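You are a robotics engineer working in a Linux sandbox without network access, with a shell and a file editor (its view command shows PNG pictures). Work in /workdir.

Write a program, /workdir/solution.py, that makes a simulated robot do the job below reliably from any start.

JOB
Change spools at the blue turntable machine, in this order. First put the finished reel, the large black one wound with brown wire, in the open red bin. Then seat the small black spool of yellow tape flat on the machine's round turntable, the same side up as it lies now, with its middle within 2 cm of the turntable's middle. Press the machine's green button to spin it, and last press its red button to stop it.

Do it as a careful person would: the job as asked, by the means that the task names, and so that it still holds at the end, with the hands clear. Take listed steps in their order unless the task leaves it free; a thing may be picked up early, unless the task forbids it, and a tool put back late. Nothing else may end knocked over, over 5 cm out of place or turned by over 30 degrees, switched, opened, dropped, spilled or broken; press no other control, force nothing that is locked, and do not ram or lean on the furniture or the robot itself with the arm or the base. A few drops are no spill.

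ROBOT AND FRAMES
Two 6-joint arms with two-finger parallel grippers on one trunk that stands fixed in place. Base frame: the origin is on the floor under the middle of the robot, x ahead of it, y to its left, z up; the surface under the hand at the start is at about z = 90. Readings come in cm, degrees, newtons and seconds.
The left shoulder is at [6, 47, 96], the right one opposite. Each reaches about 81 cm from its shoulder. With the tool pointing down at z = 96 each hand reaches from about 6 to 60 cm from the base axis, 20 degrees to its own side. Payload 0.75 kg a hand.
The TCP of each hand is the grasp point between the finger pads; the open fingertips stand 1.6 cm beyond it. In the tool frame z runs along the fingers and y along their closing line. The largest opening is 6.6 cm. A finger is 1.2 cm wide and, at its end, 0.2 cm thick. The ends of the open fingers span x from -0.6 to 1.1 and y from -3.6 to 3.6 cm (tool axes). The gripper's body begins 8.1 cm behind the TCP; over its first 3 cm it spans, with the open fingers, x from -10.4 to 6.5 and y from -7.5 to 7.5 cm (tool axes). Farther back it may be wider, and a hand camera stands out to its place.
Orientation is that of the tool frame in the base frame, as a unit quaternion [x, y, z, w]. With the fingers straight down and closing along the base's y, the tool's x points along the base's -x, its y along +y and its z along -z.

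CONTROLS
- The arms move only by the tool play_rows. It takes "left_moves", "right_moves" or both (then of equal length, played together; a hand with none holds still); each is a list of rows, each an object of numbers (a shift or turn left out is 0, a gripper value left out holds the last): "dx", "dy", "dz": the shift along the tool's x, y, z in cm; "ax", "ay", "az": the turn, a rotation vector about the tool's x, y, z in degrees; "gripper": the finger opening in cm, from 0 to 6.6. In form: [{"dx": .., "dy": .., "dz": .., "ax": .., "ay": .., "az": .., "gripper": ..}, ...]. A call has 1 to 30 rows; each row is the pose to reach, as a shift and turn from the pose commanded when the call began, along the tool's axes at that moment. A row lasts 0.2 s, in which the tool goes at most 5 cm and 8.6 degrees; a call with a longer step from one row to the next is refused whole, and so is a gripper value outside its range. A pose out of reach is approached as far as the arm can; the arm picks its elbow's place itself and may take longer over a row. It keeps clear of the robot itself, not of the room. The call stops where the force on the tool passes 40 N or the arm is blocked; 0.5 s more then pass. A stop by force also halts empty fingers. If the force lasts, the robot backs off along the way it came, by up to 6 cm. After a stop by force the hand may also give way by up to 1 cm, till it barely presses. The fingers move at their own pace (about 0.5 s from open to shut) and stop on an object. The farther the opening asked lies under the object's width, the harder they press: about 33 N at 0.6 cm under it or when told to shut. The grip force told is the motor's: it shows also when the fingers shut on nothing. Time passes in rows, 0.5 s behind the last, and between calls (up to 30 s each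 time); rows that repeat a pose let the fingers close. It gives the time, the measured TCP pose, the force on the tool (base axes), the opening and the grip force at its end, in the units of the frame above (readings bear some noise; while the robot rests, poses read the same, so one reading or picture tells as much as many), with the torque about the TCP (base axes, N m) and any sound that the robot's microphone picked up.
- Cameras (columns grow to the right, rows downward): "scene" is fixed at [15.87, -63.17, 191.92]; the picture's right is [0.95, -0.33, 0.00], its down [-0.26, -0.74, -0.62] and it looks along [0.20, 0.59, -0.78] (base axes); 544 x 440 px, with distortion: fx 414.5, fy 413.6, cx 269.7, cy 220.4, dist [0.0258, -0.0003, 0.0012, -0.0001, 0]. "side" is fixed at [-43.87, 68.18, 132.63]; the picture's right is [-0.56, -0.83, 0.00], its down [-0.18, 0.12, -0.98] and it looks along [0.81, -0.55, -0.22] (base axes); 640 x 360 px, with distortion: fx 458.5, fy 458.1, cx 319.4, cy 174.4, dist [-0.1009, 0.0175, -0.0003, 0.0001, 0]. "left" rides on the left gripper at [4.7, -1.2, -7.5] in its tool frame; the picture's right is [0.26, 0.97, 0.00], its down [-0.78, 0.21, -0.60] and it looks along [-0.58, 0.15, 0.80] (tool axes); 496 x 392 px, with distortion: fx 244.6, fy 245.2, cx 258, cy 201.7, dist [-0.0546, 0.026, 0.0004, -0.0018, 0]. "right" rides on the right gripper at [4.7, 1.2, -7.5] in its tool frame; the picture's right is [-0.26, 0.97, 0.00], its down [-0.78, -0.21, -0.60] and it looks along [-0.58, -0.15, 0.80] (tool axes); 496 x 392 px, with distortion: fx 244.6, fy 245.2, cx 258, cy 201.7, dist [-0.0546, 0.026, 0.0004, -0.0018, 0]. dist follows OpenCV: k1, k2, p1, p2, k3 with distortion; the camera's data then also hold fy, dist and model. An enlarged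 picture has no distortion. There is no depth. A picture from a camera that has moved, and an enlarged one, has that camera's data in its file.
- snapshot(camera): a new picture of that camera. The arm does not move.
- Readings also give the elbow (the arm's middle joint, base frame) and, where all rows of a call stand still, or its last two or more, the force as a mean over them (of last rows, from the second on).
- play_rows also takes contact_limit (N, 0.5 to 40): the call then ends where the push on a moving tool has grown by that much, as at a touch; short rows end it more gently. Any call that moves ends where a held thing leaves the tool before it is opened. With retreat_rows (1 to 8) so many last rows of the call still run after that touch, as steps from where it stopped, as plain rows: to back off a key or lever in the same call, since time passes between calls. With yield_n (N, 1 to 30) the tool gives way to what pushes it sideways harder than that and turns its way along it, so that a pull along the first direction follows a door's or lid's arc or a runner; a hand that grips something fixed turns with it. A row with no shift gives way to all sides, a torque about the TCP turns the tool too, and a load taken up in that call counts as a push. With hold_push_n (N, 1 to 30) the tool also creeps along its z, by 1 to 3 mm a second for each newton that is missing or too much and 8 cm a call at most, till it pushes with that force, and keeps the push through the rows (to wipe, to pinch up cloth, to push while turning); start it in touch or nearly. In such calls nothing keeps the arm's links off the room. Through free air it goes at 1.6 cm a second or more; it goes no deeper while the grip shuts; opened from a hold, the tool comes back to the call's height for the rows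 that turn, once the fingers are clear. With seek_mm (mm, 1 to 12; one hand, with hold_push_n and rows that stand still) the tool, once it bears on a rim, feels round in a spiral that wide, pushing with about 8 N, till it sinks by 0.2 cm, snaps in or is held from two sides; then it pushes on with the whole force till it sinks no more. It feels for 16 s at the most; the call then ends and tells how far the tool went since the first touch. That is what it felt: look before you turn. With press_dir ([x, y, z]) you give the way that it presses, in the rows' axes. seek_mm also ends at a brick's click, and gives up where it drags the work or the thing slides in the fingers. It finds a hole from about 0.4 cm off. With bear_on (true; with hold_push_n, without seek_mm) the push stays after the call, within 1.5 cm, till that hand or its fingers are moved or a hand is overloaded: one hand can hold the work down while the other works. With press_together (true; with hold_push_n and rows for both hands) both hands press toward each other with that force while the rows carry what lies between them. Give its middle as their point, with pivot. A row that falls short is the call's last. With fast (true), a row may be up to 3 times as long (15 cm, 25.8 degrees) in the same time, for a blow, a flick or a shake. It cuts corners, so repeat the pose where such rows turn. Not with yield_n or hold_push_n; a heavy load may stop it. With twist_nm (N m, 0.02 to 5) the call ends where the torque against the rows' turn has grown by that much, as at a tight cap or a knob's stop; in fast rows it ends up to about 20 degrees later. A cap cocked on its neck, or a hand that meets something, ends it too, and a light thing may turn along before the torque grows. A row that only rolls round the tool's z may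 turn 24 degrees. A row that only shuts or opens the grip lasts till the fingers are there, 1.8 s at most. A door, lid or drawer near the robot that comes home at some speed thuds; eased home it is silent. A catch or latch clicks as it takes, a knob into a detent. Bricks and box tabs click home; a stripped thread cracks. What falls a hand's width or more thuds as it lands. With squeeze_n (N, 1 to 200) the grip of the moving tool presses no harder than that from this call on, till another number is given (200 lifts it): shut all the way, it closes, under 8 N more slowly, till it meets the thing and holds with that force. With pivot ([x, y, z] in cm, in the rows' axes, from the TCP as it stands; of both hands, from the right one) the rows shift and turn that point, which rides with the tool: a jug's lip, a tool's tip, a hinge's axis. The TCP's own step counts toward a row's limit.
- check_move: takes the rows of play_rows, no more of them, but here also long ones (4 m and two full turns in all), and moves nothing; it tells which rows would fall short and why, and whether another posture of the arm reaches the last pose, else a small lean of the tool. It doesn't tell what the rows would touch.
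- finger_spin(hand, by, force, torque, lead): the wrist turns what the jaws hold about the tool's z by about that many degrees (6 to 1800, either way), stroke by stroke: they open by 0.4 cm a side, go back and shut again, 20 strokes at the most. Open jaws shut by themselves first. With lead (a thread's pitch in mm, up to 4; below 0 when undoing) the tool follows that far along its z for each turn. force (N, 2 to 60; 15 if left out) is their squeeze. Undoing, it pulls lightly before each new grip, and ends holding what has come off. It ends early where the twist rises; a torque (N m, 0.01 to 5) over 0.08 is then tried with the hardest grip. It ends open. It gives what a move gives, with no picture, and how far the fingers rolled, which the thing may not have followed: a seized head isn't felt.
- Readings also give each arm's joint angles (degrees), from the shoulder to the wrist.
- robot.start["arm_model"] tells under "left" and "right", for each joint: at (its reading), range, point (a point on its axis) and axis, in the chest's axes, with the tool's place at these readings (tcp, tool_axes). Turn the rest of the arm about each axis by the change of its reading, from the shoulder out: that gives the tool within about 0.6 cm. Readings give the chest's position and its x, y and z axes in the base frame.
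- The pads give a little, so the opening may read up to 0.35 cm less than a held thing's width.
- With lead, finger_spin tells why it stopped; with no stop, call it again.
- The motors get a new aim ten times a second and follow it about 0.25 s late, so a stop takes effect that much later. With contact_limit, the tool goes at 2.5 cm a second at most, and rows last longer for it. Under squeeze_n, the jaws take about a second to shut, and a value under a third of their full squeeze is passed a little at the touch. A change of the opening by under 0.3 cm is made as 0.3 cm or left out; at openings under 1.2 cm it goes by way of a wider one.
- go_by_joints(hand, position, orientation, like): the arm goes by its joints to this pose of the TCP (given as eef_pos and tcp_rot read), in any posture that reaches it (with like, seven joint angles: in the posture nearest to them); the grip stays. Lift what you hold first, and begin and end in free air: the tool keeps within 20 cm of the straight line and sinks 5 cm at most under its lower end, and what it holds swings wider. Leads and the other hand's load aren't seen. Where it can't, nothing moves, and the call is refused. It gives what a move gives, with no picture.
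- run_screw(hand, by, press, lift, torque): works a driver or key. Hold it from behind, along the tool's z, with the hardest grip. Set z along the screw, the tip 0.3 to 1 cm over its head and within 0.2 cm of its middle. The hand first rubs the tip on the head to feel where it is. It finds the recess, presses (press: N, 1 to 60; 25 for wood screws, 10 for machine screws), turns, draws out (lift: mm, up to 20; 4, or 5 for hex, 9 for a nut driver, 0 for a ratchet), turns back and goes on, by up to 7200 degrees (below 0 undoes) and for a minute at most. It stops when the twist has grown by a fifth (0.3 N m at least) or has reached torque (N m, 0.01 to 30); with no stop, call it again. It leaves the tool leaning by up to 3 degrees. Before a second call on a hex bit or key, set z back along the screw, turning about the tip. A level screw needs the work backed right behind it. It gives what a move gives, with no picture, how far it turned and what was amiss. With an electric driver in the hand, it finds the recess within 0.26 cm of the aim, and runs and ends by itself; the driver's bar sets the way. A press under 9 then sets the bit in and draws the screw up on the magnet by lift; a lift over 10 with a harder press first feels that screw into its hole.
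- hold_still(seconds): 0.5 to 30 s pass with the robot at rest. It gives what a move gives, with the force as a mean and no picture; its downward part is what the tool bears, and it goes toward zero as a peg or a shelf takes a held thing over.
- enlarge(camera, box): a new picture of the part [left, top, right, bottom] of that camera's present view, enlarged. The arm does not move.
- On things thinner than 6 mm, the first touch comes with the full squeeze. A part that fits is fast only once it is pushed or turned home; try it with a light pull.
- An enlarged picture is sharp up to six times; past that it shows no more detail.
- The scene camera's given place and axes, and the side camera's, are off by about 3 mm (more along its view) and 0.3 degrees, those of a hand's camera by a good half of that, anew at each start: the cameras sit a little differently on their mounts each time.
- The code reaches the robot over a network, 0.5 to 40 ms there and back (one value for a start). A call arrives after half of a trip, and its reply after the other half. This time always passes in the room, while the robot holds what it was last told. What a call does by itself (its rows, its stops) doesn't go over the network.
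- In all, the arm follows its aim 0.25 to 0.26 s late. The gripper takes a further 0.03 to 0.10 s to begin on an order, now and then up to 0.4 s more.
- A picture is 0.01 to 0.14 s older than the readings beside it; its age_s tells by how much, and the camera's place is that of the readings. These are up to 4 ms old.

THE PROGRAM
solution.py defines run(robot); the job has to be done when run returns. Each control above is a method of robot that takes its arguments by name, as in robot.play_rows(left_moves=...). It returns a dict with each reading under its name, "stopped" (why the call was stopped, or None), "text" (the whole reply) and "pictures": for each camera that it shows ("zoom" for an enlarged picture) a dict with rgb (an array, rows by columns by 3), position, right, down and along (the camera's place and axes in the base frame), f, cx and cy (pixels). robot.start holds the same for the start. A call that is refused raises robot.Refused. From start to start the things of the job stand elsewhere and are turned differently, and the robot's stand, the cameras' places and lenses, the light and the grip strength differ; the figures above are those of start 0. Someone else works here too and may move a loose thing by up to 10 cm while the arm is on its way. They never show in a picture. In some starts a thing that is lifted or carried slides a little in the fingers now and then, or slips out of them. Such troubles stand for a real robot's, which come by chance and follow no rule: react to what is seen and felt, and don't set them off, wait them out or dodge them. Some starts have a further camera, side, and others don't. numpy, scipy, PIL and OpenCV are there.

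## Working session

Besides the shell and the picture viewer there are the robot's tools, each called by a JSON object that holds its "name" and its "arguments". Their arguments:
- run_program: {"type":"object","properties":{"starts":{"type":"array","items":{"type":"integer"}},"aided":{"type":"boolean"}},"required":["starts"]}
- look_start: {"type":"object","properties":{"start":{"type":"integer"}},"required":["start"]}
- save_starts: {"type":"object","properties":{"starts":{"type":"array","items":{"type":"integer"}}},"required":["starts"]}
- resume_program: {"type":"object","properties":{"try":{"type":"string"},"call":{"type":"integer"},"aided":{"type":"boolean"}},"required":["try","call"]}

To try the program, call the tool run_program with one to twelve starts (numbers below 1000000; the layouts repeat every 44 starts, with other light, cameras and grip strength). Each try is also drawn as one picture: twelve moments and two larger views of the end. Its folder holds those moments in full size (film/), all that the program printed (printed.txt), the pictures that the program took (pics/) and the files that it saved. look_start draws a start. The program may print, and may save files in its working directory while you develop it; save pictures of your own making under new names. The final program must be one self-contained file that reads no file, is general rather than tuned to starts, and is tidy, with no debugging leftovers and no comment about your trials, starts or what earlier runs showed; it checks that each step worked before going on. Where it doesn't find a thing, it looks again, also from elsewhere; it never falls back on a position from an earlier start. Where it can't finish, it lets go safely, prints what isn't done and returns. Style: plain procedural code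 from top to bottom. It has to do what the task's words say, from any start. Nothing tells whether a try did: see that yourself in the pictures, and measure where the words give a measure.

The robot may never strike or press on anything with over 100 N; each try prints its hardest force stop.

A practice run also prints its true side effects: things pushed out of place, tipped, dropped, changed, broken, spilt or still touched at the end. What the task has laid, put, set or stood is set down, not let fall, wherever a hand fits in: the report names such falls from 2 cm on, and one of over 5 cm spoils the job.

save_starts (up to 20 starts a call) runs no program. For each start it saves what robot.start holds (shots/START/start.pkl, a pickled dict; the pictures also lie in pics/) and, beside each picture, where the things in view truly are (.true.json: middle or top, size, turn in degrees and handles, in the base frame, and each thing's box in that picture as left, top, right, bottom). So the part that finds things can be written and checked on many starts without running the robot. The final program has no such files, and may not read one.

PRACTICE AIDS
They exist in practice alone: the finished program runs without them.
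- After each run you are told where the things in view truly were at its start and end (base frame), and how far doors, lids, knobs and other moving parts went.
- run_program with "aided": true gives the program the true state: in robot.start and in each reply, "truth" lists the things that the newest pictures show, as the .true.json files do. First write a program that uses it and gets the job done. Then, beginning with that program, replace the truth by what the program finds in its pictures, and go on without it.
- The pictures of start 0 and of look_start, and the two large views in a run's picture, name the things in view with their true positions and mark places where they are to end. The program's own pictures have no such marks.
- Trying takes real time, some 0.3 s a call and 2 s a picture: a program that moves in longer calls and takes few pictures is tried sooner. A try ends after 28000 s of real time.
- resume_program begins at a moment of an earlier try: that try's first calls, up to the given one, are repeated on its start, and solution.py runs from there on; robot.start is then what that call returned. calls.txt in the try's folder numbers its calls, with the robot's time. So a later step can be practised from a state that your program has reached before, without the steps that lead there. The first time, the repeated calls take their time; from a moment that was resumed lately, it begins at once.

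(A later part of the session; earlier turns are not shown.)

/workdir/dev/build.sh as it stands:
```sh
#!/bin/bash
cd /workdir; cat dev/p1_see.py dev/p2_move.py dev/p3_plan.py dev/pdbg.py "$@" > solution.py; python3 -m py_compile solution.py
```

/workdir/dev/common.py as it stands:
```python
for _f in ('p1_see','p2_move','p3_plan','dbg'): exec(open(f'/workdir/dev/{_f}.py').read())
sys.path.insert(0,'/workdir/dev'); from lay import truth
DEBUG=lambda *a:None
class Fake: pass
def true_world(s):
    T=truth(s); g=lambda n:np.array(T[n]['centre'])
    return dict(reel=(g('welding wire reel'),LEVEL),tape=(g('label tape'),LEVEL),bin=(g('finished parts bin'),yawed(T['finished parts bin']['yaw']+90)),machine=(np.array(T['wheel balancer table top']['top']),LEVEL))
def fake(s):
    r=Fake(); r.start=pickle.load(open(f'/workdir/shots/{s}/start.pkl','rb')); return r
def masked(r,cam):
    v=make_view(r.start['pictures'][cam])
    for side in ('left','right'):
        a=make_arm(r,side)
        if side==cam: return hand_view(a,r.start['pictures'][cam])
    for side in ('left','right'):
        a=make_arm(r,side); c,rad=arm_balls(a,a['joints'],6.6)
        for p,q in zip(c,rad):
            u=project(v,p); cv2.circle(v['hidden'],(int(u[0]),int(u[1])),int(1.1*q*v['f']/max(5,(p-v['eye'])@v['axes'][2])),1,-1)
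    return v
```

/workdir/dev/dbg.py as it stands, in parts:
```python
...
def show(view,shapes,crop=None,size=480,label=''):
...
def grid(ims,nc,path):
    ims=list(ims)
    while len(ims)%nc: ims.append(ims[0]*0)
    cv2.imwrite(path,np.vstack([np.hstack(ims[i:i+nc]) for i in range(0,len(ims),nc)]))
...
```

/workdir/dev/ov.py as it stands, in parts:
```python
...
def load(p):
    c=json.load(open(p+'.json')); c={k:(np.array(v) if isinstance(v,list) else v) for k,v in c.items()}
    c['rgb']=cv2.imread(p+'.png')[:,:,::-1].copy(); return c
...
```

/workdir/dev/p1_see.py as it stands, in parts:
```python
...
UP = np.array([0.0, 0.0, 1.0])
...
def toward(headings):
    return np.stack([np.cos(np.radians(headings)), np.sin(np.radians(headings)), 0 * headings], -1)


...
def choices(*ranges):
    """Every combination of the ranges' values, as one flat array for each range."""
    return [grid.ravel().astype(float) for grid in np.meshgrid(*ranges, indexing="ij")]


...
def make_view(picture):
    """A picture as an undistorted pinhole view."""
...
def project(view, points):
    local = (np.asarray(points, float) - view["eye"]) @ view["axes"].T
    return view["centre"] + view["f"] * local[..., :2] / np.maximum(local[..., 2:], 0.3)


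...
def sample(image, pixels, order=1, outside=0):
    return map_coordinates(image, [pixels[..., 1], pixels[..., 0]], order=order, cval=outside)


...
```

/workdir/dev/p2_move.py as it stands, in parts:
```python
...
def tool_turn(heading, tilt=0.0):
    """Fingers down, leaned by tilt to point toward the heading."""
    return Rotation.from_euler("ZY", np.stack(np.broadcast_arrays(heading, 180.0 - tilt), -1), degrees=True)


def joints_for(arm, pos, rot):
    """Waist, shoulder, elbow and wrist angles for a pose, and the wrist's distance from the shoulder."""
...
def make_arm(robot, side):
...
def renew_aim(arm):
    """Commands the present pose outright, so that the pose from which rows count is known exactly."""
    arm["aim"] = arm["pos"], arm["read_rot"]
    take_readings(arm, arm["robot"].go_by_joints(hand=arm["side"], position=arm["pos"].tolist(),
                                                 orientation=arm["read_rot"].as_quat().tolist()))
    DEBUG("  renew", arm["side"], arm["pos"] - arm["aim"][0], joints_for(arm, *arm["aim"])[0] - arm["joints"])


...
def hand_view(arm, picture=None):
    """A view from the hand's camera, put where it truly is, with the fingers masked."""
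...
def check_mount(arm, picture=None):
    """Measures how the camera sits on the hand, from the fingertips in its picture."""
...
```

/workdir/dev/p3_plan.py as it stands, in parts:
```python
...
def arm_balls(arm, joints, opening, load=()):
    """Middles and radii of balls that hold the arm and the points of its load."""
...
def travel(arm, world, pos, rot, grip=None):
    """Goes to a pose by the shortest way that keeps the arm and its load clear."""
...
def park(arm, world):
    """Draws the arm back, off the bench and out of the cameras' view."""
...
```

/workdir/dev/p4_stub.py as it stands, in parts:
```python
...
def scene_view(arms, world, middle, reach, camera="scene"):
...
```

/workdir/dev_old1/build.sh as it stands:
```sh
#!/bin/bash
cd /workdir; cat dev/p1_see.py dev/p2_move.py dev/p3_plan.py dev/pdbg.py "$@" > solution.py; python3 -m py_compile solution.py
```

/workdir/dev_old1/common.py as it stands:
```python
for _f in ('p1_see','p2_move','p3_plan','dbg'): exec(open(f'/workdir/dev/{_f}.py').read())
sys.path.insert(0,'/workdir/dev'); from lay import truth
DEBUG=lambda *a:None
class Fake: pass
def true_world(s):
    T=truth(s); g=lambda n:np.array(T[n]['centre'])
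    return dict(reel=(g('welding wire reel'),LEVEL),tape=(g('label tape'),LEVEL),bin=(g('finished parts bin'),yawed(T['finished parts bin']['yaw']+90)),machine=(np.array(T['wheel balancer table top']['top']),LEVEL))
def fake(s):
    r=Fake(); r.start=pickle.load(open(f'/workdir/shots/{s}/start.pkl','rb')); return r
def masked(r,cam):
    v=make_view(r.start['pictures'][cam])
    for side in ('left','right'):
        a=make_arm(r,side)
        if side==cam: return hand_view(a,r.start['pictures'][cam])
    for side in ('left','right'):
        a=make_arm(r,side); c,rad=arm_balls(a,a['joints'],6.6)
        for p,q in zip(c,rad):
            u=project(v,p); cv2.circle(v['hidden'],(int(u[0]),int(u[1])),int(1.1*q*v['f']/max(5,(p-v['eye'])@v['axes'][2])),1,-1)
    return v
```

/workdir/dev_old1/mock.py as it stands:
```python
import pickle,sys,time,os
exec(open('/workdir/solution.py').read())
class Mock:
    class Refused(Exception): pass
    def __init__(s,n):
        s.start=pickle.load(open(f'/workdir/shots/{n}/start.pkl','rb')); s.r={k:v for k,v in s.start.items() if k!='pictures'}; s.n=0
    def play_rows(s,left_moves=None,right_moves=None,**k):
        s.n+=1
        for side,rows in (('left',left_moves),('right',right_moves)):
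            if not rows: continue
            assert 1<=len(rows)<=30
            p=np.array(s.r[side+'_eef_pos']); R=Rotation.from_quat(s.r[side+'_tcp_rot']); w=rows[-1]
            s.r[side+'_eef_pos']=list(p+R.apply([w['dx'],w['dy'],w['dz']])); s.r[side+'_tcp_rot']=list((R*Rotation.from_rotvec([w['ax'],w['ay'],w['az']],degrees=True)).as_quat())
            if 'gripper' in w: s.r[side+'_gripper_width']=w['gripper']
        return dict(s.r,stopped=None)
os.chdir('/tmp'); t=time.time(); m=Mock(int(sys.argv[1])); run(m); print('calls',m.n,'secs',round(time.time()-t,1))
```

```bash
cd /workdir; cat dev/lay.py dev/dbg.py dev/t_mach.py dev/t_find.py; python3 dev/lay.py 2>/dev/null | head -40; cat shots/0/pics/*scene.true.json | head -c 3000
```

```text
import pickle, json, glob, os, numpy as np
def truth(s):
    T={}
    for f in glob.glob(f'shots/{s}/pics/*.true.json'):
        for t in json.load(open(f))['things']: T[t['name']]=t
    return T
if __name__=='__main__':
    d=pickle.load(open('shots/0/start.pkl','rb')); print(d['arm_model']['right']['range'])
    for s in range(32):
        T=truth(s); g=lambda n:np.array(T[n].get('centre',T[n].get('top')))[:2] if n in T else np.full(2,np.nan)
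        r,b,t,m=g('welding wire reel'),g('finished parts bin'),g('label tape'),g('wheel balancer table top')
        R,L=np.array([6,-47]),np.array([6,47]); n=np.linalg.norm
        by=T['finished parts bin']['yaw']+90 if 'finished parts bin' in T else np.nan
        rel=(by-np.degrees(np.arctan2(*(b-R)[::-1]))+180)%360-180
        print(f"{s:2d} m{m} reel{r} dR {n(r-R):4.1f} dL {n(r-L):4.1f} | bin{b} d {n(b-R):4.1f} rel {rel:4.0f} | tape{t} dL {n(t-L):4.1f} dR {n(t-R):4.1f} | tt {n(m-L):4.1f} rb {n(r-b):4.1f} rt {n(r-t):4.1f}".replace('. ',' '))
import json,pickle,glob,sys,os
def loadpic(p):
    c=json.load(open(p+'.json')); c['rgb']=cv2.imread(p+'.png')[:,:,::-1].copy(); return c
def show(view,shapes,crop=None,size=480,label=''):
    im=(255*np.clip(view['rgb'][:,:,::-1]/255.,0,1)**0.7).astype(np.uint8)
    pts=[project(view,pos+rot.apply(outline(view,parts,pos,rot)[0])) if len(outline(view,parts,pos,rot)[0]) else np.zeros((0,2)) for parts,pos,rot in shapes]
    allp=np.vstack(pts) if pts else np.zeros((0,2))
    H,W=im.shape[:2]
    if crop and len(allp): c=(allp.min(0)+allp.max(0))/2; s=np.ptp(allp,axis=0).max()*crop
    else: c=np.array([W/2,H/2]); s=max(W,H)
    k=size/s; M=np.array([[k,0,size/2-k*c[0]],[0,k,size/2-k*c[1]]])
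    im=im.copy(); im[view['hidden']>0]=im[view['hidden']>0]//2+np.array([60,0,60],np.uint8)
    im=cv2.warpAffine(im,M,(size,size),flags=cv2.INTER_CUBIC)
    for u in allp:
        u=k*(u-c)+size/2; cv2.circle(im,(int(round(u[0])),int(round(u[1]))),1,(0,255,0),-1)
    cv2.putText(im,label,(3,14),0,0.45,(0,255,255),1)
    return im
def grid(ims,nc,path):
    ims=list(ims)
    while len(ims)%nc: ims.append(ims[0]*0)
    cv2.imwrite(path,np.vstack([np.hstack(ims[i:i+nc]) for i in range(0,len(ims),nc)]))
np.set_printoptions(precision=2,suppress=True,linewidth=200)
exec(open('/workdir/dev/common.py').read())
import time
ims=[];E=[]
for s in range(32):
    r=fake(s); v=masked(r,'scene'); W=true_world(s); t=time.time()
    x,y=choices(np.arange(40,95,1.5),np.arange(-70,71,1.5)); P=np.c_[x,y,0*x+PLATE]
    sc=likeness(v,SHAPES['machine'],P,LEVEL); b=np.argmax(sc)
    p,rot,sup=fit_shape(v,SHAPES['machine']['parts'],'blue',P[b],LEVEL,[2,2,0],[0,0,2],(10,6,3,3))
    print(s,'%.2f'%sc[b],P[b]-W['machine'][0],p-W['machine'][0],rot.as_rotvec(degrees=True)[2].round(1),'%.2f'%sup,'%.1fs'%(time.time()-t),v['eye'].round()); E.append(p-W['machine'][0])
    if s<12: ims.append(show(v,[(SHAPES['machine']['parts'],p,rot)],1.1,440,str(s)))
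grid(ims,4,'/workdir/v/mach.png'); print(np.mean(E,0),np.std(E,0))
exec(open('/workdir/dev/common.py').read())
import time
def poses_of(name):
    if name=='bin': return [(93.75,yawed(np.float64(h))) for h in range(0,360,15)]
    if name=='tape': return [(91.4,LEVEL)]
    return [(93,LEVEL)]+[(95,yawed(np.float64(h))*QUARTER) for h in range(0,180,20)]
for s in range(32):
    r=fake(s); v=masked(r,'scene'); W=true_world(s); m=W['machine'][0]; t=time.time(); row=f'{s:2d}'
    for c,_ in SHAPES['machine']['parts']: fill_hull(v['hidden'],project(v,m+c),1)
    x,y=choices(m[0]+np.arange(-35,16,.8),m[1]-np.arange(22,100,.8))
    for name in ('reel','tape','bin'):
        sh=SHAPES[name]; C=[]
        for k,(z,rot) in enumerate(poses_of(name)):
            P=np.c_[x,y,0*x+z]
            tint=np.maximum(colour(v,sh['colour']),colour(v,sh.get('winding',sh['colour'])))
            P=P[sample(cv2.blur(tint,(5,5)),project(v,P))>.4]
            C.append(np.c_[P,likeness(v,sh,P,rot),0*P[:,0]+k])
        C=np.vstack(C); d=np.linalg.norm((C[:,:3]-W[name][0])[:,:2],axis=1); near=d<4.5
        a=C[near][np.argmax(C[near,3])] if near.any() else np.zeros(5); b=C[~near][np.argmax(C[~near,3])]
        extra=''
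        if name=='reel' and near.any(): extra=' st%.2f'%C[near&(C[:,4]>0),3].max()+' fl%.2f'%C[near&(C[:,4]==0),3].max()
        if name=='bin': extra=' yaw%4d'%((a[4]*15-bearing(W['bin'][1].apply([1,0,0]))+180)%360-180)
        row+=f' | {name} {a[3]:.2f} d{np.linalg.norm((a[:3]-W[name][0])[:2]):.1f}{extra} false {b[3]:.2f} {(b[:2]-m[:2]).round()}'
    print(row,'%.1f'%(time.time()-t))
[[-175.0, 175.0], [-104.0, 70.0], [0.0, 0.0], [2.0, 178.0], [-175.0, 175.0], [-105.0, 126.0], [-175.0, 175.0]]
 0 m[60 35.] reel[ 38.9 -23.1] dR 40.7 dL 77.4 | bin[ 55.1 -42 ] d 49.4 rel  -26 | tape[37.6 -4.4] dL 60.3 dR 53.0 | tt 55.3 rb 24.9 rt 18.7
 1 m[60 40.] reel[ 42.8 -13.9] dR 49.5 dL 71.2 | bin[ 49  -32.7] d 45.3 rel   61 | tape[38.2  7.7] dL 50.8 dR 63.5 | tt 54.5 rb 19.8 rt 22.1
 2 m[60 35.] reel[54.4 -8 ] dR 62.2 dL 73.3 | bin[ 59.4 -26.1] d 57.3 rel   90 | tape[41.7  2.5] dL 57.1 dR 61.0 | tt 55.3 rb 18.8 rt 16.5
 3 m[65 50.] reel[54.5  0.8] dR 68.1 dL 67.0 | bin[ 41  -20.8] d 43.7 rel  -56 | tape[49.7 17.3] dL 52.8 dR 77.7 | tt 59.1 rb 25.5 rt 17.2
 4 m[75 40.] reel[51.7 -8.6] dR 59.7 dL 72.0 | bin[ 60.9 -32.4] d 56.8 rel  101 | tape[54.6  5.9] dL 63.6 dR 71.8 | tt 69.4 rb 25.5 rt 14.8
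 5 m[65 30.] reel[ 56.3 -33.1] dR 52.2 dL 94.6 | bin[ 35.4 -41.7] d 29.9 rel   72 | tape[ 48.9 -15.9] dL 76.1 dR 53.0 | tt 61.4 rb 22.6 rt 18.7
 6 m[70 35.] reel[51.8 -5.9] dR 61.5 dL 70.0 | bin[ 42.6 -34.1] d 38.8 rel  -31 | tape[38.9 -3.2] dL 60.0 dR 54.8 | tt 65.1 rb 29.7 rt 13.2
 7 m[60 35.] reel[ 46.7 -22 ] dR 47.8 dL 80.1 | bin[ 45.9 -39.5] d 40.6 rel   10 | tape[47.8 -4.9] dL 66.6 dR 59.3 | tt 55.3 rb 17.5 rt 17.1
 8 m[60 35.] reel[ 39.4 -11.3] dR 48.9 dL 67.2 | bin[ 40.6 -45.7] d 34.6 rel  123 | tape[44.3  4.7] dL 57.1 dR 64.3 | tt 55.3 rb 34.4 rt 16.7
 9 m[60 45.] reel[39.2 -6.8] dR 52.1 dL 63.2 | bin[ 60.6 -29.4] d 57.4 rel  133 | tape[51.1  7.3] dL 60.1 dR 70.6 | tt 54.0 rb 31.1 rt 18.5
10 m[60 35.] reel[ 30.5 -15.3] dR 40.1 dL 66.9 | bin[ 39.5 -31.2] d 37.0 rel  -17 | tape[28  -2.8] dL 54.4 dR 49.4 | tt 55.3 rb 18.3 rt 12.7
11 m[60 45.] reel[ 50.4 -13.9] dR 55.4 dL 75.4 | bin[ 32.6 -32.3] d 30.4 rel -171 | tape[44.5  6.3] dL 56.0 dR 65.8 | tt 54.0 rb 25.6 rt 21.0
12 m[60 35.] reel[ 34.9 -13.9] dR 43.9 dL 67.4 | bin[ 38.2 -42.7] d 32.5 rel  -89 | tape[31.9 -1 ] dL 54.5 dR 52.8 | tt 55.3 rb 29.0 rt 13.2
13 m[60 45.] reel[39.6 -5.1] dR 53.7 dL 62.0 | bin[ 59.7 -22.1] d 59.2 rel   -7 | tape[48.1 13.4] dL 53.9 dR 73.6 | tt 54.0 rb 26.3 rt 20.4
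14 m[70 35.] reel[ 57.9 -12.4] dR 62.4 dL 78.9 | bin[ 57.7 -32.6] d 53.7 rel  141 | tape[42.4 -1.8] dL 60.9 dR 58.0 | tt 65.1 rb 20.2 rt 18.8
15 m[60 45.] reel[32.4 -5.3] dR 49.4 dL 58.6 | bin[ 56  -32.2] d 52.1 rel -114 | tape[35.6  7.3] dL 49.5 dR 61.8 | tt 54.0 rb 35.8 rt 13.0
16 m[60 35.] reel[ 42.8 -10 ] dR 52.2 dL 67.8 | bin[ 39.2 -32.2] d 36.3 rel -133 | tape[46.2  4.5] dL 58.5 dR 65.3 | tt 55.3 rb 22.5 rt 14.9
17 m[65 30.] reel[ 35.1 -13 ] dR 44.8 dL 66.7 | bin[ 54.9 -39.2] d 49.5 rel  -49 | tape[48.6 -6.1] dL 68.1 dR 59.1 | tt 61.4 rb 32.8 rt 15.2
18 m[60 45.] reel[39.8 -9.2] dR 50.7 dL 65.6 | bin[ 46.4 -29.9] d 43.9 rel   60 | tape[39.5 15.2] dL 46.2 dR 70.6 | tt 54.0 rb 21.7 rt 24.4
19 m[60 40.] reel[ 29.9 -11.8] dR 42.5 dL 63.5 | bin[ 37.6 -37.8] d 32.9 rel  174 | tape[34.4  8.8] dL 47.6 dR 62.6 | tt 54.5 rb 27.1 rt 21.1
20 m[60 40.] reel[38.4 -8 ] dR 50.7 dL 63.8 | bin[ 43.1 -38.4] d 38.1 rel   -9 | tape[36.2  7.2] dL 50.0 dR 62.0 | tt 54.5 rb 30.8 rt 15.4
21 m[60 35.] reel[ 50.6 -26.2] dR 49.2 dL 85.7 | bin[ 42.1 -50.7] d 36.3 rel    5 | tape[32.4  2.9] dL 51.4 dR 56.5 | tt 55.3 rb 25.9 rt 34.3
22 m[65 40.] reel[59.1 -8.9] dR 65.4 dL 77.1 | bin[ 47.6 -23.8] d 47.6 rel   -9 | tape[44.1  3.5] dL 57.8 dR 63.3 | tt 59.4 rb 18.8 rt 19.5
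23 m[60 40.] reel[52.1 -8.2] dR 60.3 dL 71.9 | bin[ 39.6 -25.9] d 39.7 rel  -40 | tape[40.3  5.2] dL 54.1 dR 62.5 | tt 54.5 rb 21.7 rt 17.9
24 m[60 35.] reel[ 34.2 -15.9] dR 42.0 dL 68.9 | bin[ 43.9 -43.4] d 38.1 rel  -45 | tape[40.5 -1.1] dL 59.2 dR 57.4 | tt 55.3 rb 29.2 rt 16.1
25 m[60 50.] reel[46.9  8 ] dR 68.5 dL 56.5 | bin[ 49.9 -21.4] d 50.8 rel -111 | tape[30.2  5.3] dL 48.2 dR 57.6 | tt 54.1 rb 29.6 rt 16.9
26 m[70 35.] reel[ 49.2 -25 ] dR 48.5 dL 84.0 | bin[ 61.2 -44.8] d 55.2 rel  -90 | tape[66.3 -7.9] dL 81.5 dR 71.9 | tt 65.1 rb 23.2 rt 24.2
27 m[60 35.] reel[41.2 -9.4] dR 51.5 dL 66.5 | bin[ 33  -34.8] d 29.6 rel -104 | tape[28.4  2.2] dL 50.1 dR 54.1 | tt 55.3 rb 26.7 rt 17.3
28 m[60 25.] reel[ 36  -26.8] dR 36.2 dL 79.7 | bin[ 41.3 -53 ] d 35.8 rel  140 | tape[39.4 -7.8] dL 64.2 dR 51.5 | tt 58.3 rb 26.7 rt 19.3
29 m[65 50.] reel[49.9  9.5] dR 71.6 dL 57.7 | bin[ 66.8 -25.6] d 64.5 rel -107 | tape[69.7 14.3] dL 71.6 dR 88.4 | tt 59.1 rb 39.0 rt 20.4
30 m[60 35.] reel[34.3 -4.7] dR 50.9 dL 58.9 | bin[ 36.4 -37.7] d 31.8 rel  122 | tape[45.2 -4.2] dL 64.5 dR 58.0 | tt 55.3 rb 33.1 rt 10.9
31 m[60 35.] reel[ 39.4 -11.9] dR 48.5 dL 67.7 | bin[ 42.4 -32.4] d 39.2 rel  143 | tape[46.6  3.4] dL 59.6 dR 64.7 | tt 55.3 rb 20.7 rt 16.9
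{"time_s": 0.0, "things": [{"name": "welding wire reel", "centre": [38.9, -23.1, 93.0], "size": [10.0, 9.8, 6.0], "yaw": -127.0, "tilt": 0, "foot_top_z": [90.0, 96.0], "box": [282, 297, 323, 342]}, {"name": "finished parts bin", "centre": [55.1, -42.0, 93.7], "size": [10.5, 17.0, 7.5], "yaw": -110.0, "tilt": 0, "foot_top_z": [90.0, 97.5], "box": [355, 342, 444, 400]}, {"name": "label tape", "centre": [37.6, -4.4, 91.4], "size": [6.4, 6.2, 2.8], "yaw": -126.0, "tilt": 0, "foot_top_z": [90.0, 92.8], "box": [262, 254, 284, 279]}, {"name": "wheel balancer table top", "top": [60.0, 35.0, 101.7], "size": [41.4, 41.4], "yaw": -90.0}, {"name": "wheel balancer start button", "centre": [31.2, 21.4, 95.0], "handles": [[30.7, 21.4, 95.0]], "moves": "slides", "axis": [1.0, 0.0, 0.0], "now": -0.0, "shut_open": [0.0, 0.4], "box": [224, 195, 229, 203]}, {"name": "wheel balancer stop button", "centre": [31.2, 16.6, 95.0], "handles": [[30.7, 16.6, 95.0]], "moves": "slides", "axis": [1.0, 0.0, 0.0], "now": -0.0, "shut_open": [0.0, 0.4], "box": [228, 206, 233, 214]}, {"name": "wheel balancer table", "centre": [60.0, 35.0, 101.1], "moves": "turns", "axis": [0.0, 0.0, 1.0], "pivot": [60.0, 35.0, 101.0], "now": 0.0, "shut_open": [0.0, 360.0], "box": [233, 95, 364, 185]}, {"name": "aero bench drawer", "centre": [43.3, -30.0, 77.3], "handles": [[23.2, -30.0, 79.2]], "moves": "slides", "axis": [-1.0, 0.0, 0.0], "now": 0.0, "shut_open": [0.0, 35.1], "box": [242, 348, 273, 421]}]}
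```

```bash
cd /workdir; cat > dev/t_park.py <<'E'
exec(open('/workdir/dev/common.py').read())
for s in range(32):
    r=fake(s); W=true_world(s); m=W['machine'][0]; row=f'{s:2d} '
    for cam in ('scene','side'):
        if cam not in r.start['pictures']: continue
        row+=f"{cam} {np.round(r.start['pictures'][cam]['position'])} "
        for h,rad,z in ((60,18,14),(90,16,8),(75,16,10)):
            v=make_view(r.start['pictures'][cam])
            for side in ('left','right'):
                a=make_arm(r,side); hh=np.copysign(h,a['shoulder'][1]); j=joints_for(a,a['shoulder']+rad*toward(hh)+z*UP,tool_turn(hh))[0]
                for p,q in zip(*arm_balls(a,j,6.6)):
                    u=project(v,p); d=(p-v['eye'])@v['axes'][2]
                    if d>5: cv2.circle(v['hidden'],(int(u[0]),int(u[1])),int((q+1.5)*v['f']/d),1,-1)
            x,y=choices(m[0]+np.arange(-33,10,2),m[1]-np.arange(28,92,2)); P=np.c_[x,y,0*x+93]
            row+=' %3d'%(100*sample(v['hidden'],project(v,P),0,1).mean())
        row+=' | '
    print(row)
print(j)
E
python3 dev/t_park.py; grep -n "heard" -r runs/016_start1/calls.txt | head; ls runs/016_start1/pics | tr '\n' ' '; python3 -c "
import pickle; d=pickle.load(open('shots/0/start.pkl','rb')); print(list(d.keys()))"
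```

```text
 0 scene [ 16. -63. 192.]    3   3   3 | side [-44.  68. 133.]   18  16  21 | 
 1 scene [ 41. -59. 186.]    0   0   0 | side [-36.  72. 127.]   40  35  43 | 
 2 scene [ 36. -73. 171.]   21  21  21 | side [ 41.  98. 137.]    0   0   0 | 
 3 scene [-24.  33. 190.]    0   0   0 | side [-77.  67. 158.]   21  24  27 | 
 4 scene [ 51. -90. 211.]    0   0   0 | side [ -5. 126. 153.]   34   0   5 | 
 5 scene [ 18.  63. 187.]    0   0   0 | side [ -84. -121.  174.]   55  69  69 | 
 6 scene [ 29. -64. 181.]    9   9   9 | side [-59.  84. 134.]   32  30  36 | 
 7 scene [ 28. 122. 179.]    0   0   0 | side [  23. -167.  153.]    0   0   0 | 
 8 scene [ 41. -79. 178.]    0   0   0 | side [ -14. -164.  160.]   24   1  11 | 
 9 scene [-29.  48. 181.]    0   0   0 | side [  3. -85. 138.]   92  16  48 | 
10 scene [ -27. -108.  225.]   11   0   2 | side [-47.  91. 165.]   41  36  40 | 
11 scene [ 21. -55. 192.]    0   0   0 | side [-44.  70. 133.]   33  30  35 | 
12 scene [ 39.  82. 173.]    0   0   0 | side [-35.  62. 147.]   31  28  36 | 
13 scene [-27.  54. 177.]    0   2   0 | side [-125.   74.  137.]    0   0   0 | 
14 scene [ 53.  63. 191.]    0   0   0 | side [   9. -122.  132.]    0   0   0 | 
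15 scene [-45.  48. 215.]    0   0   0 | side [-50.  61. 127.]    8   9  11 | 
16 scene [ 30.  64. 188.]    0   0   0 | side [ -76. -184.  143.]   17  37  34 | 
17 scene [  49. -109.  192.]    7   7   7 | side [  21. -169.  155.]    0   0   0 | 
18 scene [ 29. -72. 172.]    0   0   0 | side [-43.  68. 133.]   33  30  36 | 
19 scene [ 39. -64. 187.]    0   0   0 | side [-119.   86.  146.]    1   2   2 | 
20 scene [-26.  48. 180.]    0   0   0 | side [-71.  87. 135.]   17  17  20 | 
21 scene [ 21. -95. 212.]    0   0   0 | side [  10. -128.  160.]    9   0   0 | 
22 scene [ 45.  68. 192.]    0   0   0 | side [-98.  85. 181.]   14  16  18 | 
23 scene [ 27. -58. 187.]   16  16  16 | side [ -1. -82. 132.]   85  49  77 | 
24 scene [-18.  55. 181.]    0   0   0 | side [-43.  65. 126.]   10   9  12 | 
25 scene [ 20. -66. 179.]    6   6   6 | side [-20.  95. 137.]   54  95  85 | 
26 scene [ 29. -68. 188.]    0   0   0 | side [ -15. -119.  149.]   41   4  16 | 
27 scene [-19.  49. 180.]    0   0   0 | side [ 30. 134. 146.]    0   0   0 | 
28 scene [ 42.  70. 179.]    0   0   0 | side [   5. -103.  137.]   31   1  10 | 
29 scene [ 47. -84. 214.]    0   0   0 | side [ 26. 109. 150.]    0   0   0 | 
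30 scene [-21.  50. 178.]    0   0   0 | side [ 39.  96. 150.]    0   0   0 | 
31 scene [ 34. -71. 172.]   15  15  15 | side [  15. -124.  135.]    1   0   0 | 
[-75.   -26.97 111.74  -0.    95.24  -0.  ]
000_left.json 000_left.png 000_right.json 000_right.png 000_scene.json 000_scene.png 000_side.json 000_side.png 008_scene.json 008_scene.png 009_zoom.json 009_zoom.png 014_right.json 014_right.png 016_right.json 016_right.png 018_zoom.json 018_zoom.png 022_right.json 022_right.png 023_zoom.json 023_zoom.png 027_right.json 027_right.png 030_zoom.json 030_zoom.png 033_zoom.json 033_zoom.png 035_zoom.json 035_zoom.png 037_zoom.json 037_zoom.png 039_zoom.json 039_zoom.png 041_right.json 041_right.png 046_scene.json 046_scene.png 047_zoom.json 047_zoom.png 052_right.json 052_right.png 053_zoom.json 053_zoom.png 057_right.json 057_right.png 060_right.json 060_right.png 062_zoom.json 062_zoom.png 066_right.json 066_right.png 067_zoom.json 067_zoom.png 071_right.json 071_right.png 073_zoom.json 073_zoom.png 078_zoom.json 078_zoom.png 082_zoom.json 082_zoom.png 083_right.json 083_right.png 088_scene.json 088_scene.png 089_zoom.json 089_zoom.png 094_left.json 094_left.png 096_left.json 096_left.png 108_scene.json 108_scene.png 109_zoom.json 109_zoom.png 114_left.json 114_left.png 117_left.json 117_left.png 123_zoom.json 123_zoom.png 126_left.json 126_left.png 127_zoom.json 127_zoom.png 131_left.json 131_left.png 136_zoom.json 136_zoom.png 139_zoom.json 139_zoom.png 143_scene.json 143_scene.png 144_zoom.json 144_zoom.png 148_left.json 148_left.png 151_left.json 151_left.png 153_zoom.json 153_zoom.png 155_zoom.json 155_zoom.png 157_left.json 157_left.png 158_scene.json 158_scene.png 160_left.json 160_left.png 161_scene.json 161_scene.png 163_left.json 163_left.png 164_scene.json 164_scene.png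 169_left.json 169_left.png 171_left.json 171_left.png 173_zoom.json 173_zoom.png 176_zoom.json 176_zoom.png 178_left.json 178_left.png 179_scene.json 179_scene.png 181_left.json 181_left.png 182_scene.json 182_scene.png 184_left.json 184_left.png 185_scene.json 185_scene.png ['stopped', 'text', 'time', 'left_eef_pos', 'left_tcp_rot', 'left_ft_force', 'left_torque', 'left_gripper_width', 'left_finger_force', 'left_joint angles', 'left_elbow', 'right_eef_pos', 'right_tcp_rot', 'right_ft_force', 'right_torque', 'right_gripper_width', 'right_finger_force', 'right_joint angles', 'right_elbow', 'chest position', 'chest axes', 'pictures', 'arm_model']
```

```bash
cd /workdir; cat > dev/e10.py <<'E'


def run(robot):
    import pickle
    arms = [make_arm(robot, side) for side in ("left", "right")]
    world = {}
    for arm in arms:
        check_mount(arm, robot.start["pictures"][arm["side"]]); renew_aim(arm)
    for arm in arms: park(arm, {})
    true_world(robot, world)
    out = {}
    def keep(k, v):
        v["rgb"] = v["rgb"].astype(np.float16); out[k] = v
    keep("scene", scene_view(arms, world, world["machine"][0] + [-10, -58, -8], 32))
    keep("plate", scene_view(arms, world, world["machine"][0], 30))
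    try: keep("side", scene_view(arms, world, world["machine"][0] + [-10, -58, -8], 32, "side"))
    except Exception as e: print(e)
    for arm, h in ((arms[1], 5), (arms[1], 45), (arms[0], -10)):
        h = np.float64(h)
        travel(arm, world, arm["shoulder"] + 28 * toward(h) + 24 * UP, tool_turn(h))
        keep(arm["side"] + str(int(h)), hand_view(arm))
        if h != 5: park(arm, world)
    pickle.dump(out, open("views.pkl", "wb"))
E
dev/build.sh dev/p4_stub.py dev/e10.py; timeout 300 python3 dev/mock.py 0 3 | tail -3
```

```text
Traceback (most recent call last):
  File "/workdir/dev/mock.py", line 31, in <module>
    _pick=pick
          ^^^^
NameError: name 'pick' is not defined. Did you mean: 'pickle'?
```

{"name": "run_program", "arguments": {"starts": [0,1,2,3,4,5,6,7,8,9,10,11], "aided": true}}

```text
start 0: the program ran to its end; ended at 29 s after 21 calls; force stops 0; side effects: none; picture: runs/017_start0/film.png
truly, at the start (base frame, cm): welding wire reel middle [38.9, -23.1, 93.0], turned -127.0 degrees; finished parts bin middle [55.1, -42.0, 93.7], turned -110.0 degrees; label tape middle [37.6, -4.4, 91.4], turned -126.0 degrees; wheel balancer table top top [60.0, 35.0, 101.7], turned -90.0 degrees; wheel balancer start button middle [31.2, 21.4, 95.0], slid to -0.0 (shut 0.0, open 0.4); wheel balancer stop button middle [31.2, 16.6, 95.0], slid to -0.0 (shut 0.0, open 0.4); wheel balancer table middle [60.0, 35.0, 101.1], turned to 0.0 degrees (shut 0.0, open 360.0); aero bench drawer middle [43.3, -30.0, 77.3], slid to 0.0 (shut 0.0, open 35.1)
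truly, at the end (base frame, cm): welding wire reel middle [38.9, -23.1, 93.0], turned -127.0 degrees; finished parts bin middle [55.1, -42.0, 93.7], turned -110.0 degrees; label tape middle [37.6, -4.4, 91.4], turned -126.0 degrees; wheel balancer table top top [60.0, 35.0, 101.7], turned -90.0 degrees; wheel balancer start button middle [31.2, 21.4, 95.0], slid to -0.0 (shut 0.0, open 0.4); wheel balancer stop button middle [31.2, 16.6, 95.0], slid to -0.0 (shut 0.0, open 0.4)
truly, parts that move: wheel balancer start button slides from 0 (shut) to 4 (open) mm: -0 at the start, -0 to -0 on the way, -0 at the end; wheel balancer stop button slides from 0 (shut) to 4 (open) mm: -0 at the start, -0 to -0 on the way, -0 at the end; wheel balancer table turns from 0 (shut) to 360 (open) degrees: 0 at the start, 0 to 0 on the way, 0 at the end; aero bench drawer slides from 0 (shut) to 351 (open) mm: 0 at the start, 0 to 0 on the way, 0 at the end

start 1: the program ran to its end; ended at 28 s after 20 calls; force stops 0; side effects: none; picture: runs/017_start1/film.png
truly, at the start (base frame, cm): welding wire reel middle [42.8, -13.9, 93.0], turned 132.0 degrees; finished parts bin middle [49.0, -32.7, 93.7], turned -11.0 degrees; label tape middle [38.2, 7.7, 91.4], turned -79.0 degrees; wheel balancer table top top [60.0, 40.0, 101.7], turned -90.0 degrees; wheel balancer start button middle [31.2, 26.4, 95.0], slid to -0.0 (shut 0.0, open 0.4); wheel balancer stop button middle [31.2, 21.6, 95.0], slid to -0.0 (shut 0.0, open 0.4); wheel balancer table middle [60.0, 40.0, 101.1], turned to 0.0 degrees (shut 0.0, open 360.0)
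truly, at the end (base frame, cm): welding wire reel middle [42.8, -13.9, 93.0], turned 132.0 degrees; finished parts bin middle [49.0, -32.7, 93.7], turned -11.0 degrees; label tape middle [38.2, 7.7, 91.4], turned -79.0 degrees; wheel balancer table top top [60.0, 40.0, 101.7], turned -90.0 degrees; wheel balancer start button middle [31.2, 26.4, 95.0], slid to -0.0 (shut 0.0, open 0.4); wheel balancer stop button middle [31.2, 21.6, 95.0], slid to -0.0 (shut 0.0, open 0.4)
truly, parts that move: wheel balancer start button slides from 0 (shut) to 4 (open) mm: -0 at the start, -0 to -0 on the way, -0 at the end; wheel balancer stop button slides from 0 (shut) to 4 (open) mm: -0 at the start, -0 to -0 on the way, -0 at the end; wheel balancer table turns from 0 (shut) to 360 (open) degrees: 0 at the start, 0 to 0 on the way, 0 at the end

start 2: the program ran to its end; ended at 27 s after 20 calls; force stops 0; side effects: none; picture: runs/017_start2/film.png
truly, at the start (base frame, cm): welding wire reel middle [54.4, -8.0, 93.0], turned 16.0 degrees; finished parts bin middle [59.4, -26.1, 93.7], turned 21.0 degrees; label tape middle [41.7, 2.5, 91.4], turned 36.0 degrees; wheel balancer table top top [60.0, 35.0, 101.7], turned -90.0 degrees; wheel balancer start button middle [31.2, 21.4, 95.0], slid to -0.0 (shut 0.0, open 0.4); wheel balancer stop button middle [31.2, 16.6, 95.0], slid to -0.0 (shut 0.0, open 0.4); wheel balancer table middle [60.0, 35.0, 101.1], turned to 0.0 degrees (shut 0.0, open 360.0); aero bench drawer middle [43.3, -30.0, 77.3], slid to 0.0 (shut 0.0, open 35.1)
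truly, at the end (base frame, cm): welding wire reel middle [54.4, -8.0, 93.0], turned 16.0 degrees; finished parts bin middle [59.4, -26.1, 93.7], turned 21.0 degrees; label tape middle [41.7, 2.5, 91.4], turned 36.0 degrees; wheel balancer table top top [60.0, 35.0, 101.7], turned -90.0 degrees; wheel balancer start button middle [31.2, 21.4, 95.0], slid to -0.0 (shut 0.0, open 0.4); wheel balancer stop button middle [31.2, 16.6, 95.0], slid to -0.0 (shut 0.0, open 0.4)
truly, parts that move: wheel balancer start button slides from 0 (shut) to 4 (open) mm: -0 at the start, -0 to -0 on the way, -0 at the end; wheel balancer stop button slides from 0 (shut) to 4 (open) mm: -0 at the start, -0 to -0 on the way, -0 at the end; wheel balancer table turns from 0 (shut) to 360 (open) degrees: 0 at the start, 0 to 0 on the way, 0 at the end; aero bench drawer slides from 0 (shut) to 351 (open) mm: 0 at the start, 0 to 0 on the way, 0 at the end

start 3: the program ran to its end; ended at 27 s after 20 calls; force stops 0; side effects: none; picture: runs/017_start3/film.png
truly, at the start (base frame, cm): welding wire reel middle [54.5, 0.8, 93.0], turned 166.0 degrees; finished parts bin middle [41.0, -20.8, 93.7], turned -109.0 degrees; label tape middle [49.7, 17.3, 91.4], turned 142.0 degrees; wheel balancer table top top [65.0, 50.0, 101.7], turned -90.0 degrees; wheel balancer start button middle [36.2, 36.4, 95.0], slid to -0.0 (shut 0.0, open 0.4); wheel balancer stop button middle [36.2, 31.6, 95.0], slid to -0.0 (shut 0.0, open 0.4)
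truly, at the end (base frame, cm): welding wire reel middle [54.5, 0.8, 93.0], turned 166.0 degrees; finished parts bin middle [41.0, -20.8, 93.7], turned -109.0 degrees; label tape middle [49.7, 17.3, 91.4], turned 142.0 degrees; wheel balancer table top top [65.0, 50.0, 101.7], turned -90.0 degrees; wheel balancer start button middle [36.2, 36.4, 95.0], slid to -0.0 (shut 0.0, open 0.4); wheel balancer stop button middle [36.2, 31.6, 95.0], slid to -0.0 (shut 0.0, open 0.4); wing model middle [42.0, -90.2, 92.0], turned -90.0 degrees
truly, parts that move: wheel balancer start button slides from 0 (shut) to 4 (open) mm: -0 at the start, -0 to -0 on the way, -0 at the end; wheel balancer stop button slides from 0 (shut) to 4 (open) mm: -0 at the start, -0 to -0 on the way, -0 at the end; wheel balancer table turns from 0 (shut) to 360 (open) degrees: 0 at the start, 0 to 0 on the way, 0 at the end

start 4: the program ran to its end; ended at 29 s after 21 calls; force stops 0; side effects: none; picture: runs/017_start4/film.png
truly, at the start (base frame, cm): welding wire reel middle [51.7, -8.6, 93.0], turned 59.0 degrees; finished parts bin middle [60.9, -32.4, 93.7], turned 26.0 degrees; label tape middle [54.6, 5.9, 91.4], turned 157.0 degrees; wheel balancer table top top [75.0, 40.0, 101.7], turned -90.0 degrees; wheel balancer start button middle [46.2, 26.4, 95.0], slid to -0.0 (shut 0.0, open 0.4); wheel balancer stop button middle [46.2, 21.6, 95.0], slid to -0.0 (shut 0.0, open 0.4)
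truly, at the end (base frame, cm): welding wire reel middle [51.7, -8.6, 93.0], turned 59.0 degrees; finished parts bin middle [60.9, -32.4, 93.7], turned 26.0 degrees; label tape middle [54.6, 5.9, 91.4], turned 157.0 degrees; wheel balancer table top top [75.0, 40.0, 101.7], turned -90.0 degrees; wheel balancer start button middle [46.2, 26.4, 95.0], slid to -0.0 (shut 0.0, open 0.4); wheel balancer stop button middle [46.2, 21.6, 95.0], slid to -0.0 (shut 0.0, open 0.4)
truly, parts that move: wheel balancer start button slides from 0 (shut) to 4 (open) mm: -0 at the start, -0 to -0 on the way, -0 at the end; wheel balancer stop button slides from 0 (shut) to 4 (open) mm: -0 at the start, -0 to -0 on the way, -0 at the end

start 5: the program ran to its end; ended at 31 s after 21 calls; force stops 0; side effects: none; picture: runs/017_start5/film.png
truly, at the start (base frame, cm): welding wire reel middle [56.3, -33.1, 93.0], turned -149.0 degrees; finished parts bin middle [35.4, -41.7, 93.7], turned -8.0 degrees; label tape middle [48.9, -15.9, 91.4], turned -176.0 degrees; wheel balancer table top top [65.0, 30.0, 101.7], turned -90.0 degrees; wheel balancer start button middle [36.2, 16.4, 95.0], slid to -0.0 (shut 0.0, open 0.4); wheel balancer stop button middle [36.2, 11.6, 95.0], slid to -0.0 (shut 0.0, open 0.4)
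truly, at the end (base frame, cm): welding wire reel middle [56.3, -33.1, 93.0], turned -149.0 degrees; finished parts bin middle [35.4, -41.7, 93.7], turned -8.0 degrees; label tape middle [48.9, -15.9, 91.4], turned -176.0 degrees; wheel balancer table top top [65.0, 30.0, 101.7], turned -90.0 degrees; wheel balancer start button middle [36.2, 16.4, 95.0], slid to -0.0 (shut 0.0, open 0.4); wheel balancer stop button middle [36.2, 11.6, 95.0], slid to -0.0 (shut 0.0, open 0.4)
truly, parts that move: wheel balancer start button slides from 0 (shut) to 4 (open) mm: -0 at the start, -0 to -0 on the way, -0 at the end; wheel balancer stop button slides from 0 (shut) to 4 (open) mm: -0 at the start, -0 to -0 on the way, -0 at the end; wheel balancer table turns from 0 (shut) to 360 (open) degrees: 0 at the start, 0 to 0 on the way, 0 at the end

start 6: the program ran to its end; ended at 28 s after 20 calls; force stops 0; side effects: none; picture: runs/017_start6/film.png
truly, at the start (base frame, cm): welding wire reel middle [51.8, -5.9, 93.0], turned 112.0 degrees; finished parts bin middle [42.6, -34.1, 93.7], turned -102.0 degrees; label tape middle [38.9, -3.2, 91.4], turned -84.0 degrees; wheel balancer table top top [70.0, 35.0, 101.7], turned -90.0 degrees; wheel balancer start button middle [41.2, 21.4, 95.0], slid to -0.0 (shut 0.0, open 0.4); wheel balancer stop button middle [41.2, 16.6, 95.0], slid to -0.0 (shut 0.0, open 0.4)
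truly, at the end (base frame, cm): welding wire reel middle [51.8, -5.9, 93.0], turned 112.0 degrees; finished parts bin middle [42.6, -34.1, 93.7], turned -102.0 degrees; label tape middle [38.9, -3.2, 91.4], turned -84.0 degrees; wheel balancer table top top [70.0, 35.0, 101.7], turned -90.0 degrees; wheel balancer start button middle [41.2, 21.4, 95.0], slid to -0.0 (shut 0.0, open 0.4); wheel balancer stop button middle [41.2, 16.6, 95.0], slid to -0.0 (shut 0.0, open 0.4)
truly, parts that move: wheel balancer start button slides from 0 (shut) to 4 (open) mm: -0 at the start, -0 to -0 on the way, -0 at the end; wheel balancer stop button slides from 0 (shut) to 4 (open) mm: -0 at the start, -0 to -0 on the way, -0 at the end; wheel balancer table turns from 0 (shut) to 360 (open) degrees: 0 at the start, 0 to 0 on the way, 0 at the end

start 7: the program ran to its end; ended at 28 s after 21 calls; force stops 0; side effects: none; picture: runs/017_start7/film.png
truly, at the start (base frame, cm): welding wire reel middle [46.7, -22.0, 93.0], turned 103.0 degrees; finished parts bin middle [45.9, -39.5, 93.7], turned -69.0 degrees; label tape middle [47.8, -4.9, 91.4], turned 44.0 degrees; wheel balancer table top top [60.0, 35.0, 101.7], turned -90.0 degrees; wheel balancer start button middle [31.2, 21.4, 95.0], slid to -0.0 (shut 0.0, open 0.4); wheel balancer stop button middle [31.2, 16.6, 95.0], slid to -0.0 (shut 0.0, open 0.4); wheel balancer table middle [60.0, 35.0, 101.1], turned to 0.0 degrees (shut 0.0, open 360.0); aero bench drawer middle [43.3, -30.0, 77.3], slid to 0.0 (shut 0.0, open 35.1)
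truly, at the end (base frame, cm): welding wire reel middle [46.7, -22.0, 93.0], turned 103.0 degrees; finished parts bin middle [45.9, -39.5, 93.7], turned -69.0 degrees; label tape middle [47.8, -4.9, 91.4], turned 44.0 degrees; wheel balancer table top top [60.0, 35.0, 101.7], turned -90.0 degrees; wheel balancer start button middle [31.2, 21.4, 95.0], slid to -0.0 (shut 0.0, open 0.4); wheel balancer stop button middle [31.2, 16.6, 95.0], slid to -0.0 (shut 0.0, open 0.4)
truly, parts that move: wheel balancer start button slides from 0 (shut) to 4 (open) mm: -0 at the start, -0 to -0 on the way, -0 at the end; wheel balancer stop button slides from 0 (shut) to 4 (open) mm: -0 at the start, -0 to -0 on the way, -0 at the end; wheel balancer table turns from 0 (shut) to 360 (open) degrees: 0 at the start, 0 to 0 on the way, 0 at the end; aero bench drawer slides from 0 (shut) to 351 (open) mm: 0 at the start, 0 to 0 on the way, 0 at the end

start 8: the program ran to its end; ended at 28 s after 20 calls; force stops 0; side effects: none; picture: runs/017_start8/film.png
truly, at the start (base frame, cm): welding wire reel middle [39.4, -11.3, 93.0], turned 1.0 degrees; finished parts bin middle [40.6, -45.7, 93.7], turned 35.0 degrees; label tape middle [44.3, 4.7, 91.4], turned 153.0 degrees; wheel balancer table top top [60.0, 35.0, 101.7], turned -90.0 degrees; wheel balancer start button middle [31.2, 21.4, 95.0], slid to -0.0 (shut 0.0, open 0.4); wheel balancer stop button middle [31.2, 16.6, 95.0], slid to -0.0 (shut 0.0, open 0.4); wheel balancer table middle [60.0, 35.0, 101.1], turned to 0.0 degrees (shut 0.0, open 360.0); aero bench drawer middle [43.3, -30.0, 77.3], slid to 0.0 (shut 0.0, open 35.1)
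truly, at the end (base frame, cm): welding wire reel middle [39.4, -11.3, 93.0], turned 1.0 degrees; finished parts bin middle [40.6, -45.7, 93.7], turned 35.0 degrees; label tape middle [44.3, 4.7, 91.4], turned 153.0 degrees; wheel balancer table top top [60.0, 35.0, 101.7], turned -90.0 degrees; wheel balancer start button middle [31.2, 21.4, 95.0], slid to -0.0 (shut 0.0, open 0.4); wheel balancer stop button middle [31.2, 16.6, 95.0], slid to -0.0 (shut 0.0, open 0.4)
truly, parts that move: wheel balancer start button slides from 0 (shut) to 4 (open) mm: -0 at the start, -0 to -0 on the way, -0 at the end; wheel balancer stop button slides from 0 (shut) to 4 (open) mm: -0 at the start, -0 to -0 on the way, -0 at the end; wheel balancer table turns from 0 (shut) to 360 (open) degrees: 0 at the start, 0 to 0 on the way, 0 at the end; aero bench drawer slides from 0 (shut) to 351 (open) mm: 0 at the start, 0 to 0 on the way, 0 at the end

start 9: the program ran to its end; ended at 27 s after 20 calls; force stops 0; side effects: none; picture: runs/017_start9/film.png
truly, at the start (base frame, cm): welding wire reel middle [39.2, -6.8, 93.0], turned 112.0 degrees; finished parts bin middle [60.6, -29.4, 93.7], turned 61.0 degrees; label tape middle [51.1, 7.3, 91.4], turned 73.0 degrees; wheel balancer table top top [60.0, 45.0, 101.7], turned -90.0 degrees; wheel balancer start button middle [31.2, 31.4, 95.0], slid to -0.0 (shut 0.0, open 0.4); wheel balancer stop button middle [31.2, 26.6, 95.0], slid to -0.0 (shut 0.0, open 0.4); wheel balancer table middle [60.0, 45.0, 101.1], turned to 0.0 degrees (shut 0.0, open 360.0)
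truly, at the end (base frame, cm): welding wire reel middle [39.2, -6.8, 93.0], turned 112.0 degrees; finished parts bin middle [60.6, -29.4, 93.7], turned 61.0 degrees; label tape middle [51.1, 7.3, 91.4], turned 73.0 degrees; wheel balancer table top top [60.0, 45.0, 101.7], turned -90.0 degrees; wheel balancer start button middle [31.2, 31.4, 95.0], slid to -0.0 (shut 0.0, open 0.4); wheel balancer stop button middle [31.2, 26.6, 95.0], slid to -0.0 (shut 0.0, open 0.4); wing model middle [37.0, -95.2, 92.0], turned -90.0 degrees
truly, parts that move: wheel balancer start button slides from 0 (shut) to 4 (open) mm: -0 at the start, -0 to -0 on the way, -0 at the end; wheel balancer stop button slides from 0 (shut) to 4 (open) mm: -0 at the start, -0 to -0 on the way, -0 at the end; wheel balancer table turns from 0 (shut) to 360 (open) degrees: 0 at the start, 0 to 0 on the way, 0 at the end

start 10: the program ran to its end; ended at 28 s after 20 calls; force stops 0; side effects: none; picture: runs/017_start10/film.png
truly, at the start (base frame, cm): welding wire reel middle [30.5, -15.3, 93.0], turned -160.0 degrees; finished parts bin middle [39.5, -31.2, 93.7], turned -82.0 degrees; label tape middle [28.0, -2.8, 91.4], turned 161.0 degrees; wheel balancer table top top [60.0, 35.0, 101.7], turned -90.0 degrees; wheel balancer start button middle [31.2, 21.4, 95.0], slid to -0.0 (shut 0.0, open 0.4); wheel balancer stop button middle [31.2, 16.6, 95.0], slid to -0.0 (shut 0.0, open 0.4); wheel balancer table middle [60.0, 35.0, 101.1], turned to 0.0 degrees (shut 0.0, open 360.0); aero bench drawer middle [43.3, -30.0, 77.3], slid to 0.0 (shut 0.0, open 35.1)
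truly, at the end (base frame, cm): welding wire reel middle [30.5, -15.3, 93.0], turned -160.0 degrees; finished parts bin middle [39.5, -31.2, 93.7], turned -82.0 degrees; label tape middle [28.0, -2.8, 91.4], turned 161.0 degrees; wheel balancer table top top [60.0, 35.0, 101.7], turned -90.0 degrees; wheel balancer start button middle [31.2, 21.4, 95.0], slid to -0.0 (shut 0.0, open 0.4); wheel balancer stop button middle [31.2, 16.6, 95.0], slid to -0.0 (shut 0.0, open 0.4)
truly, parts that move: wheel balancer start button slides from 0 (shut) to 4 (open) mm: -0 at the start, -0 to -0 on the way, -0 at the end; wheel balancer stop button slides from 0 (shut) to 4 (open) mm: -0 at the start, -0 to -0 on the way, -0 at the end; wheel balancer table turns from 0 (shut) to 360 (open) degrees: 0 at the start, 0 to 0 on the way, 0 at the end; aero bench drawer slides from 0 (shut) to 351 (open) mm: 0 at the start, 0 to 0 on the way, 0 at the end

start 11: the program ran to its end; ended at 27 s after 20 calls; force stops 0; side effects: none; picture: runs/017_start11/film.png
truly, at the start (base frame, cm): welding wire reel middle [50.4, -13.9, 93.0], turned 100.0 degrees; finished parts bin middle [32.6, -32.3, 93.7], turned 128.0 degrees; label tape middle [44.5, 6.3, 91.4], turned -105.0 degrees; wheel balancer table top top [60.0, 45.0, 101.7], turned -90.0 degrees; wheel balancer start button middle [31.2, 31.4, 95.0], slid to -0.0 (shut 0.0, open 0.4); wheel balancer stop button middle [31.2, 26.6, 95.0], slid to -0.0 (shut 0.0, open 0.4); wheel balancer table middle [60.0, 45.0, 101.1], turned to 0.0 degrees (shut 0.0, open 360.0)
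truly, at the end (base frame, cm): welding wire reel middle [50.4, -13.9, 93.0], turned 100.0 degrees; finished parts bin middle [32.6, -32.3, 93.7], turned 128.0 degrees; label tape middle [44.5, 6.3, 91.4], turned -105.0 degrees; wheel balancer table top top [60.0, 45.0, 101.7], turned -90.0 degrees; wheel balancer start button middle [31.2, 31.4, 95.0], slid to -0.0 (shut 0.0, open 0.4); wheel balancer stop button middle [31.2, 26.6, 95.0], slid to -0.0 (shut 0.0, open 0.4); wing model middle [37.0, -95.2, 92.0], turned -90.0 degrees
truly, parts that move: wheel balancer start button slides from 0 (shut) to 4 (open) mm: -0 at the start, -0 to -0 on the way, -0 at the end; wheel balancer stop button slides from 0 (shut) to 4 (open) mm: -0 at the start, -0 to -0 on the way, -0 at the end; wheel balancer table turns from 0 (shut) to 360 (open) degrees: 0 at the start, 0 to 0 on the way, 0 at the end
```

```bash
cd /workdir; cat > dev/t_views.py <<'E'
exec(open('/workdir/dev/common.py').read())
def views(s):
    d=pickle.load(open(sorted(glob.glob(f'/workdir/runs/*_start{s}/views.pkl'))[-1],'rb'))
    for v in d.values(): v['rgb']=v['rgb'].astype(np.float32)
    return d
if __name__=='__main__':
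    grid([show(views(s)['scene'],[],None,440,str(s)) for s in range(12)],4,'/workdir/v/sc.png')
    grid([show(views(s)[k],[],None,350,str(s)+k) for s in (2,5,7) for k in ('plate','side','right5','right45','left-10')],5,'/workdir/v/oth.png')
E
python3 dev/t_views.py
```

```text
(no output)
```

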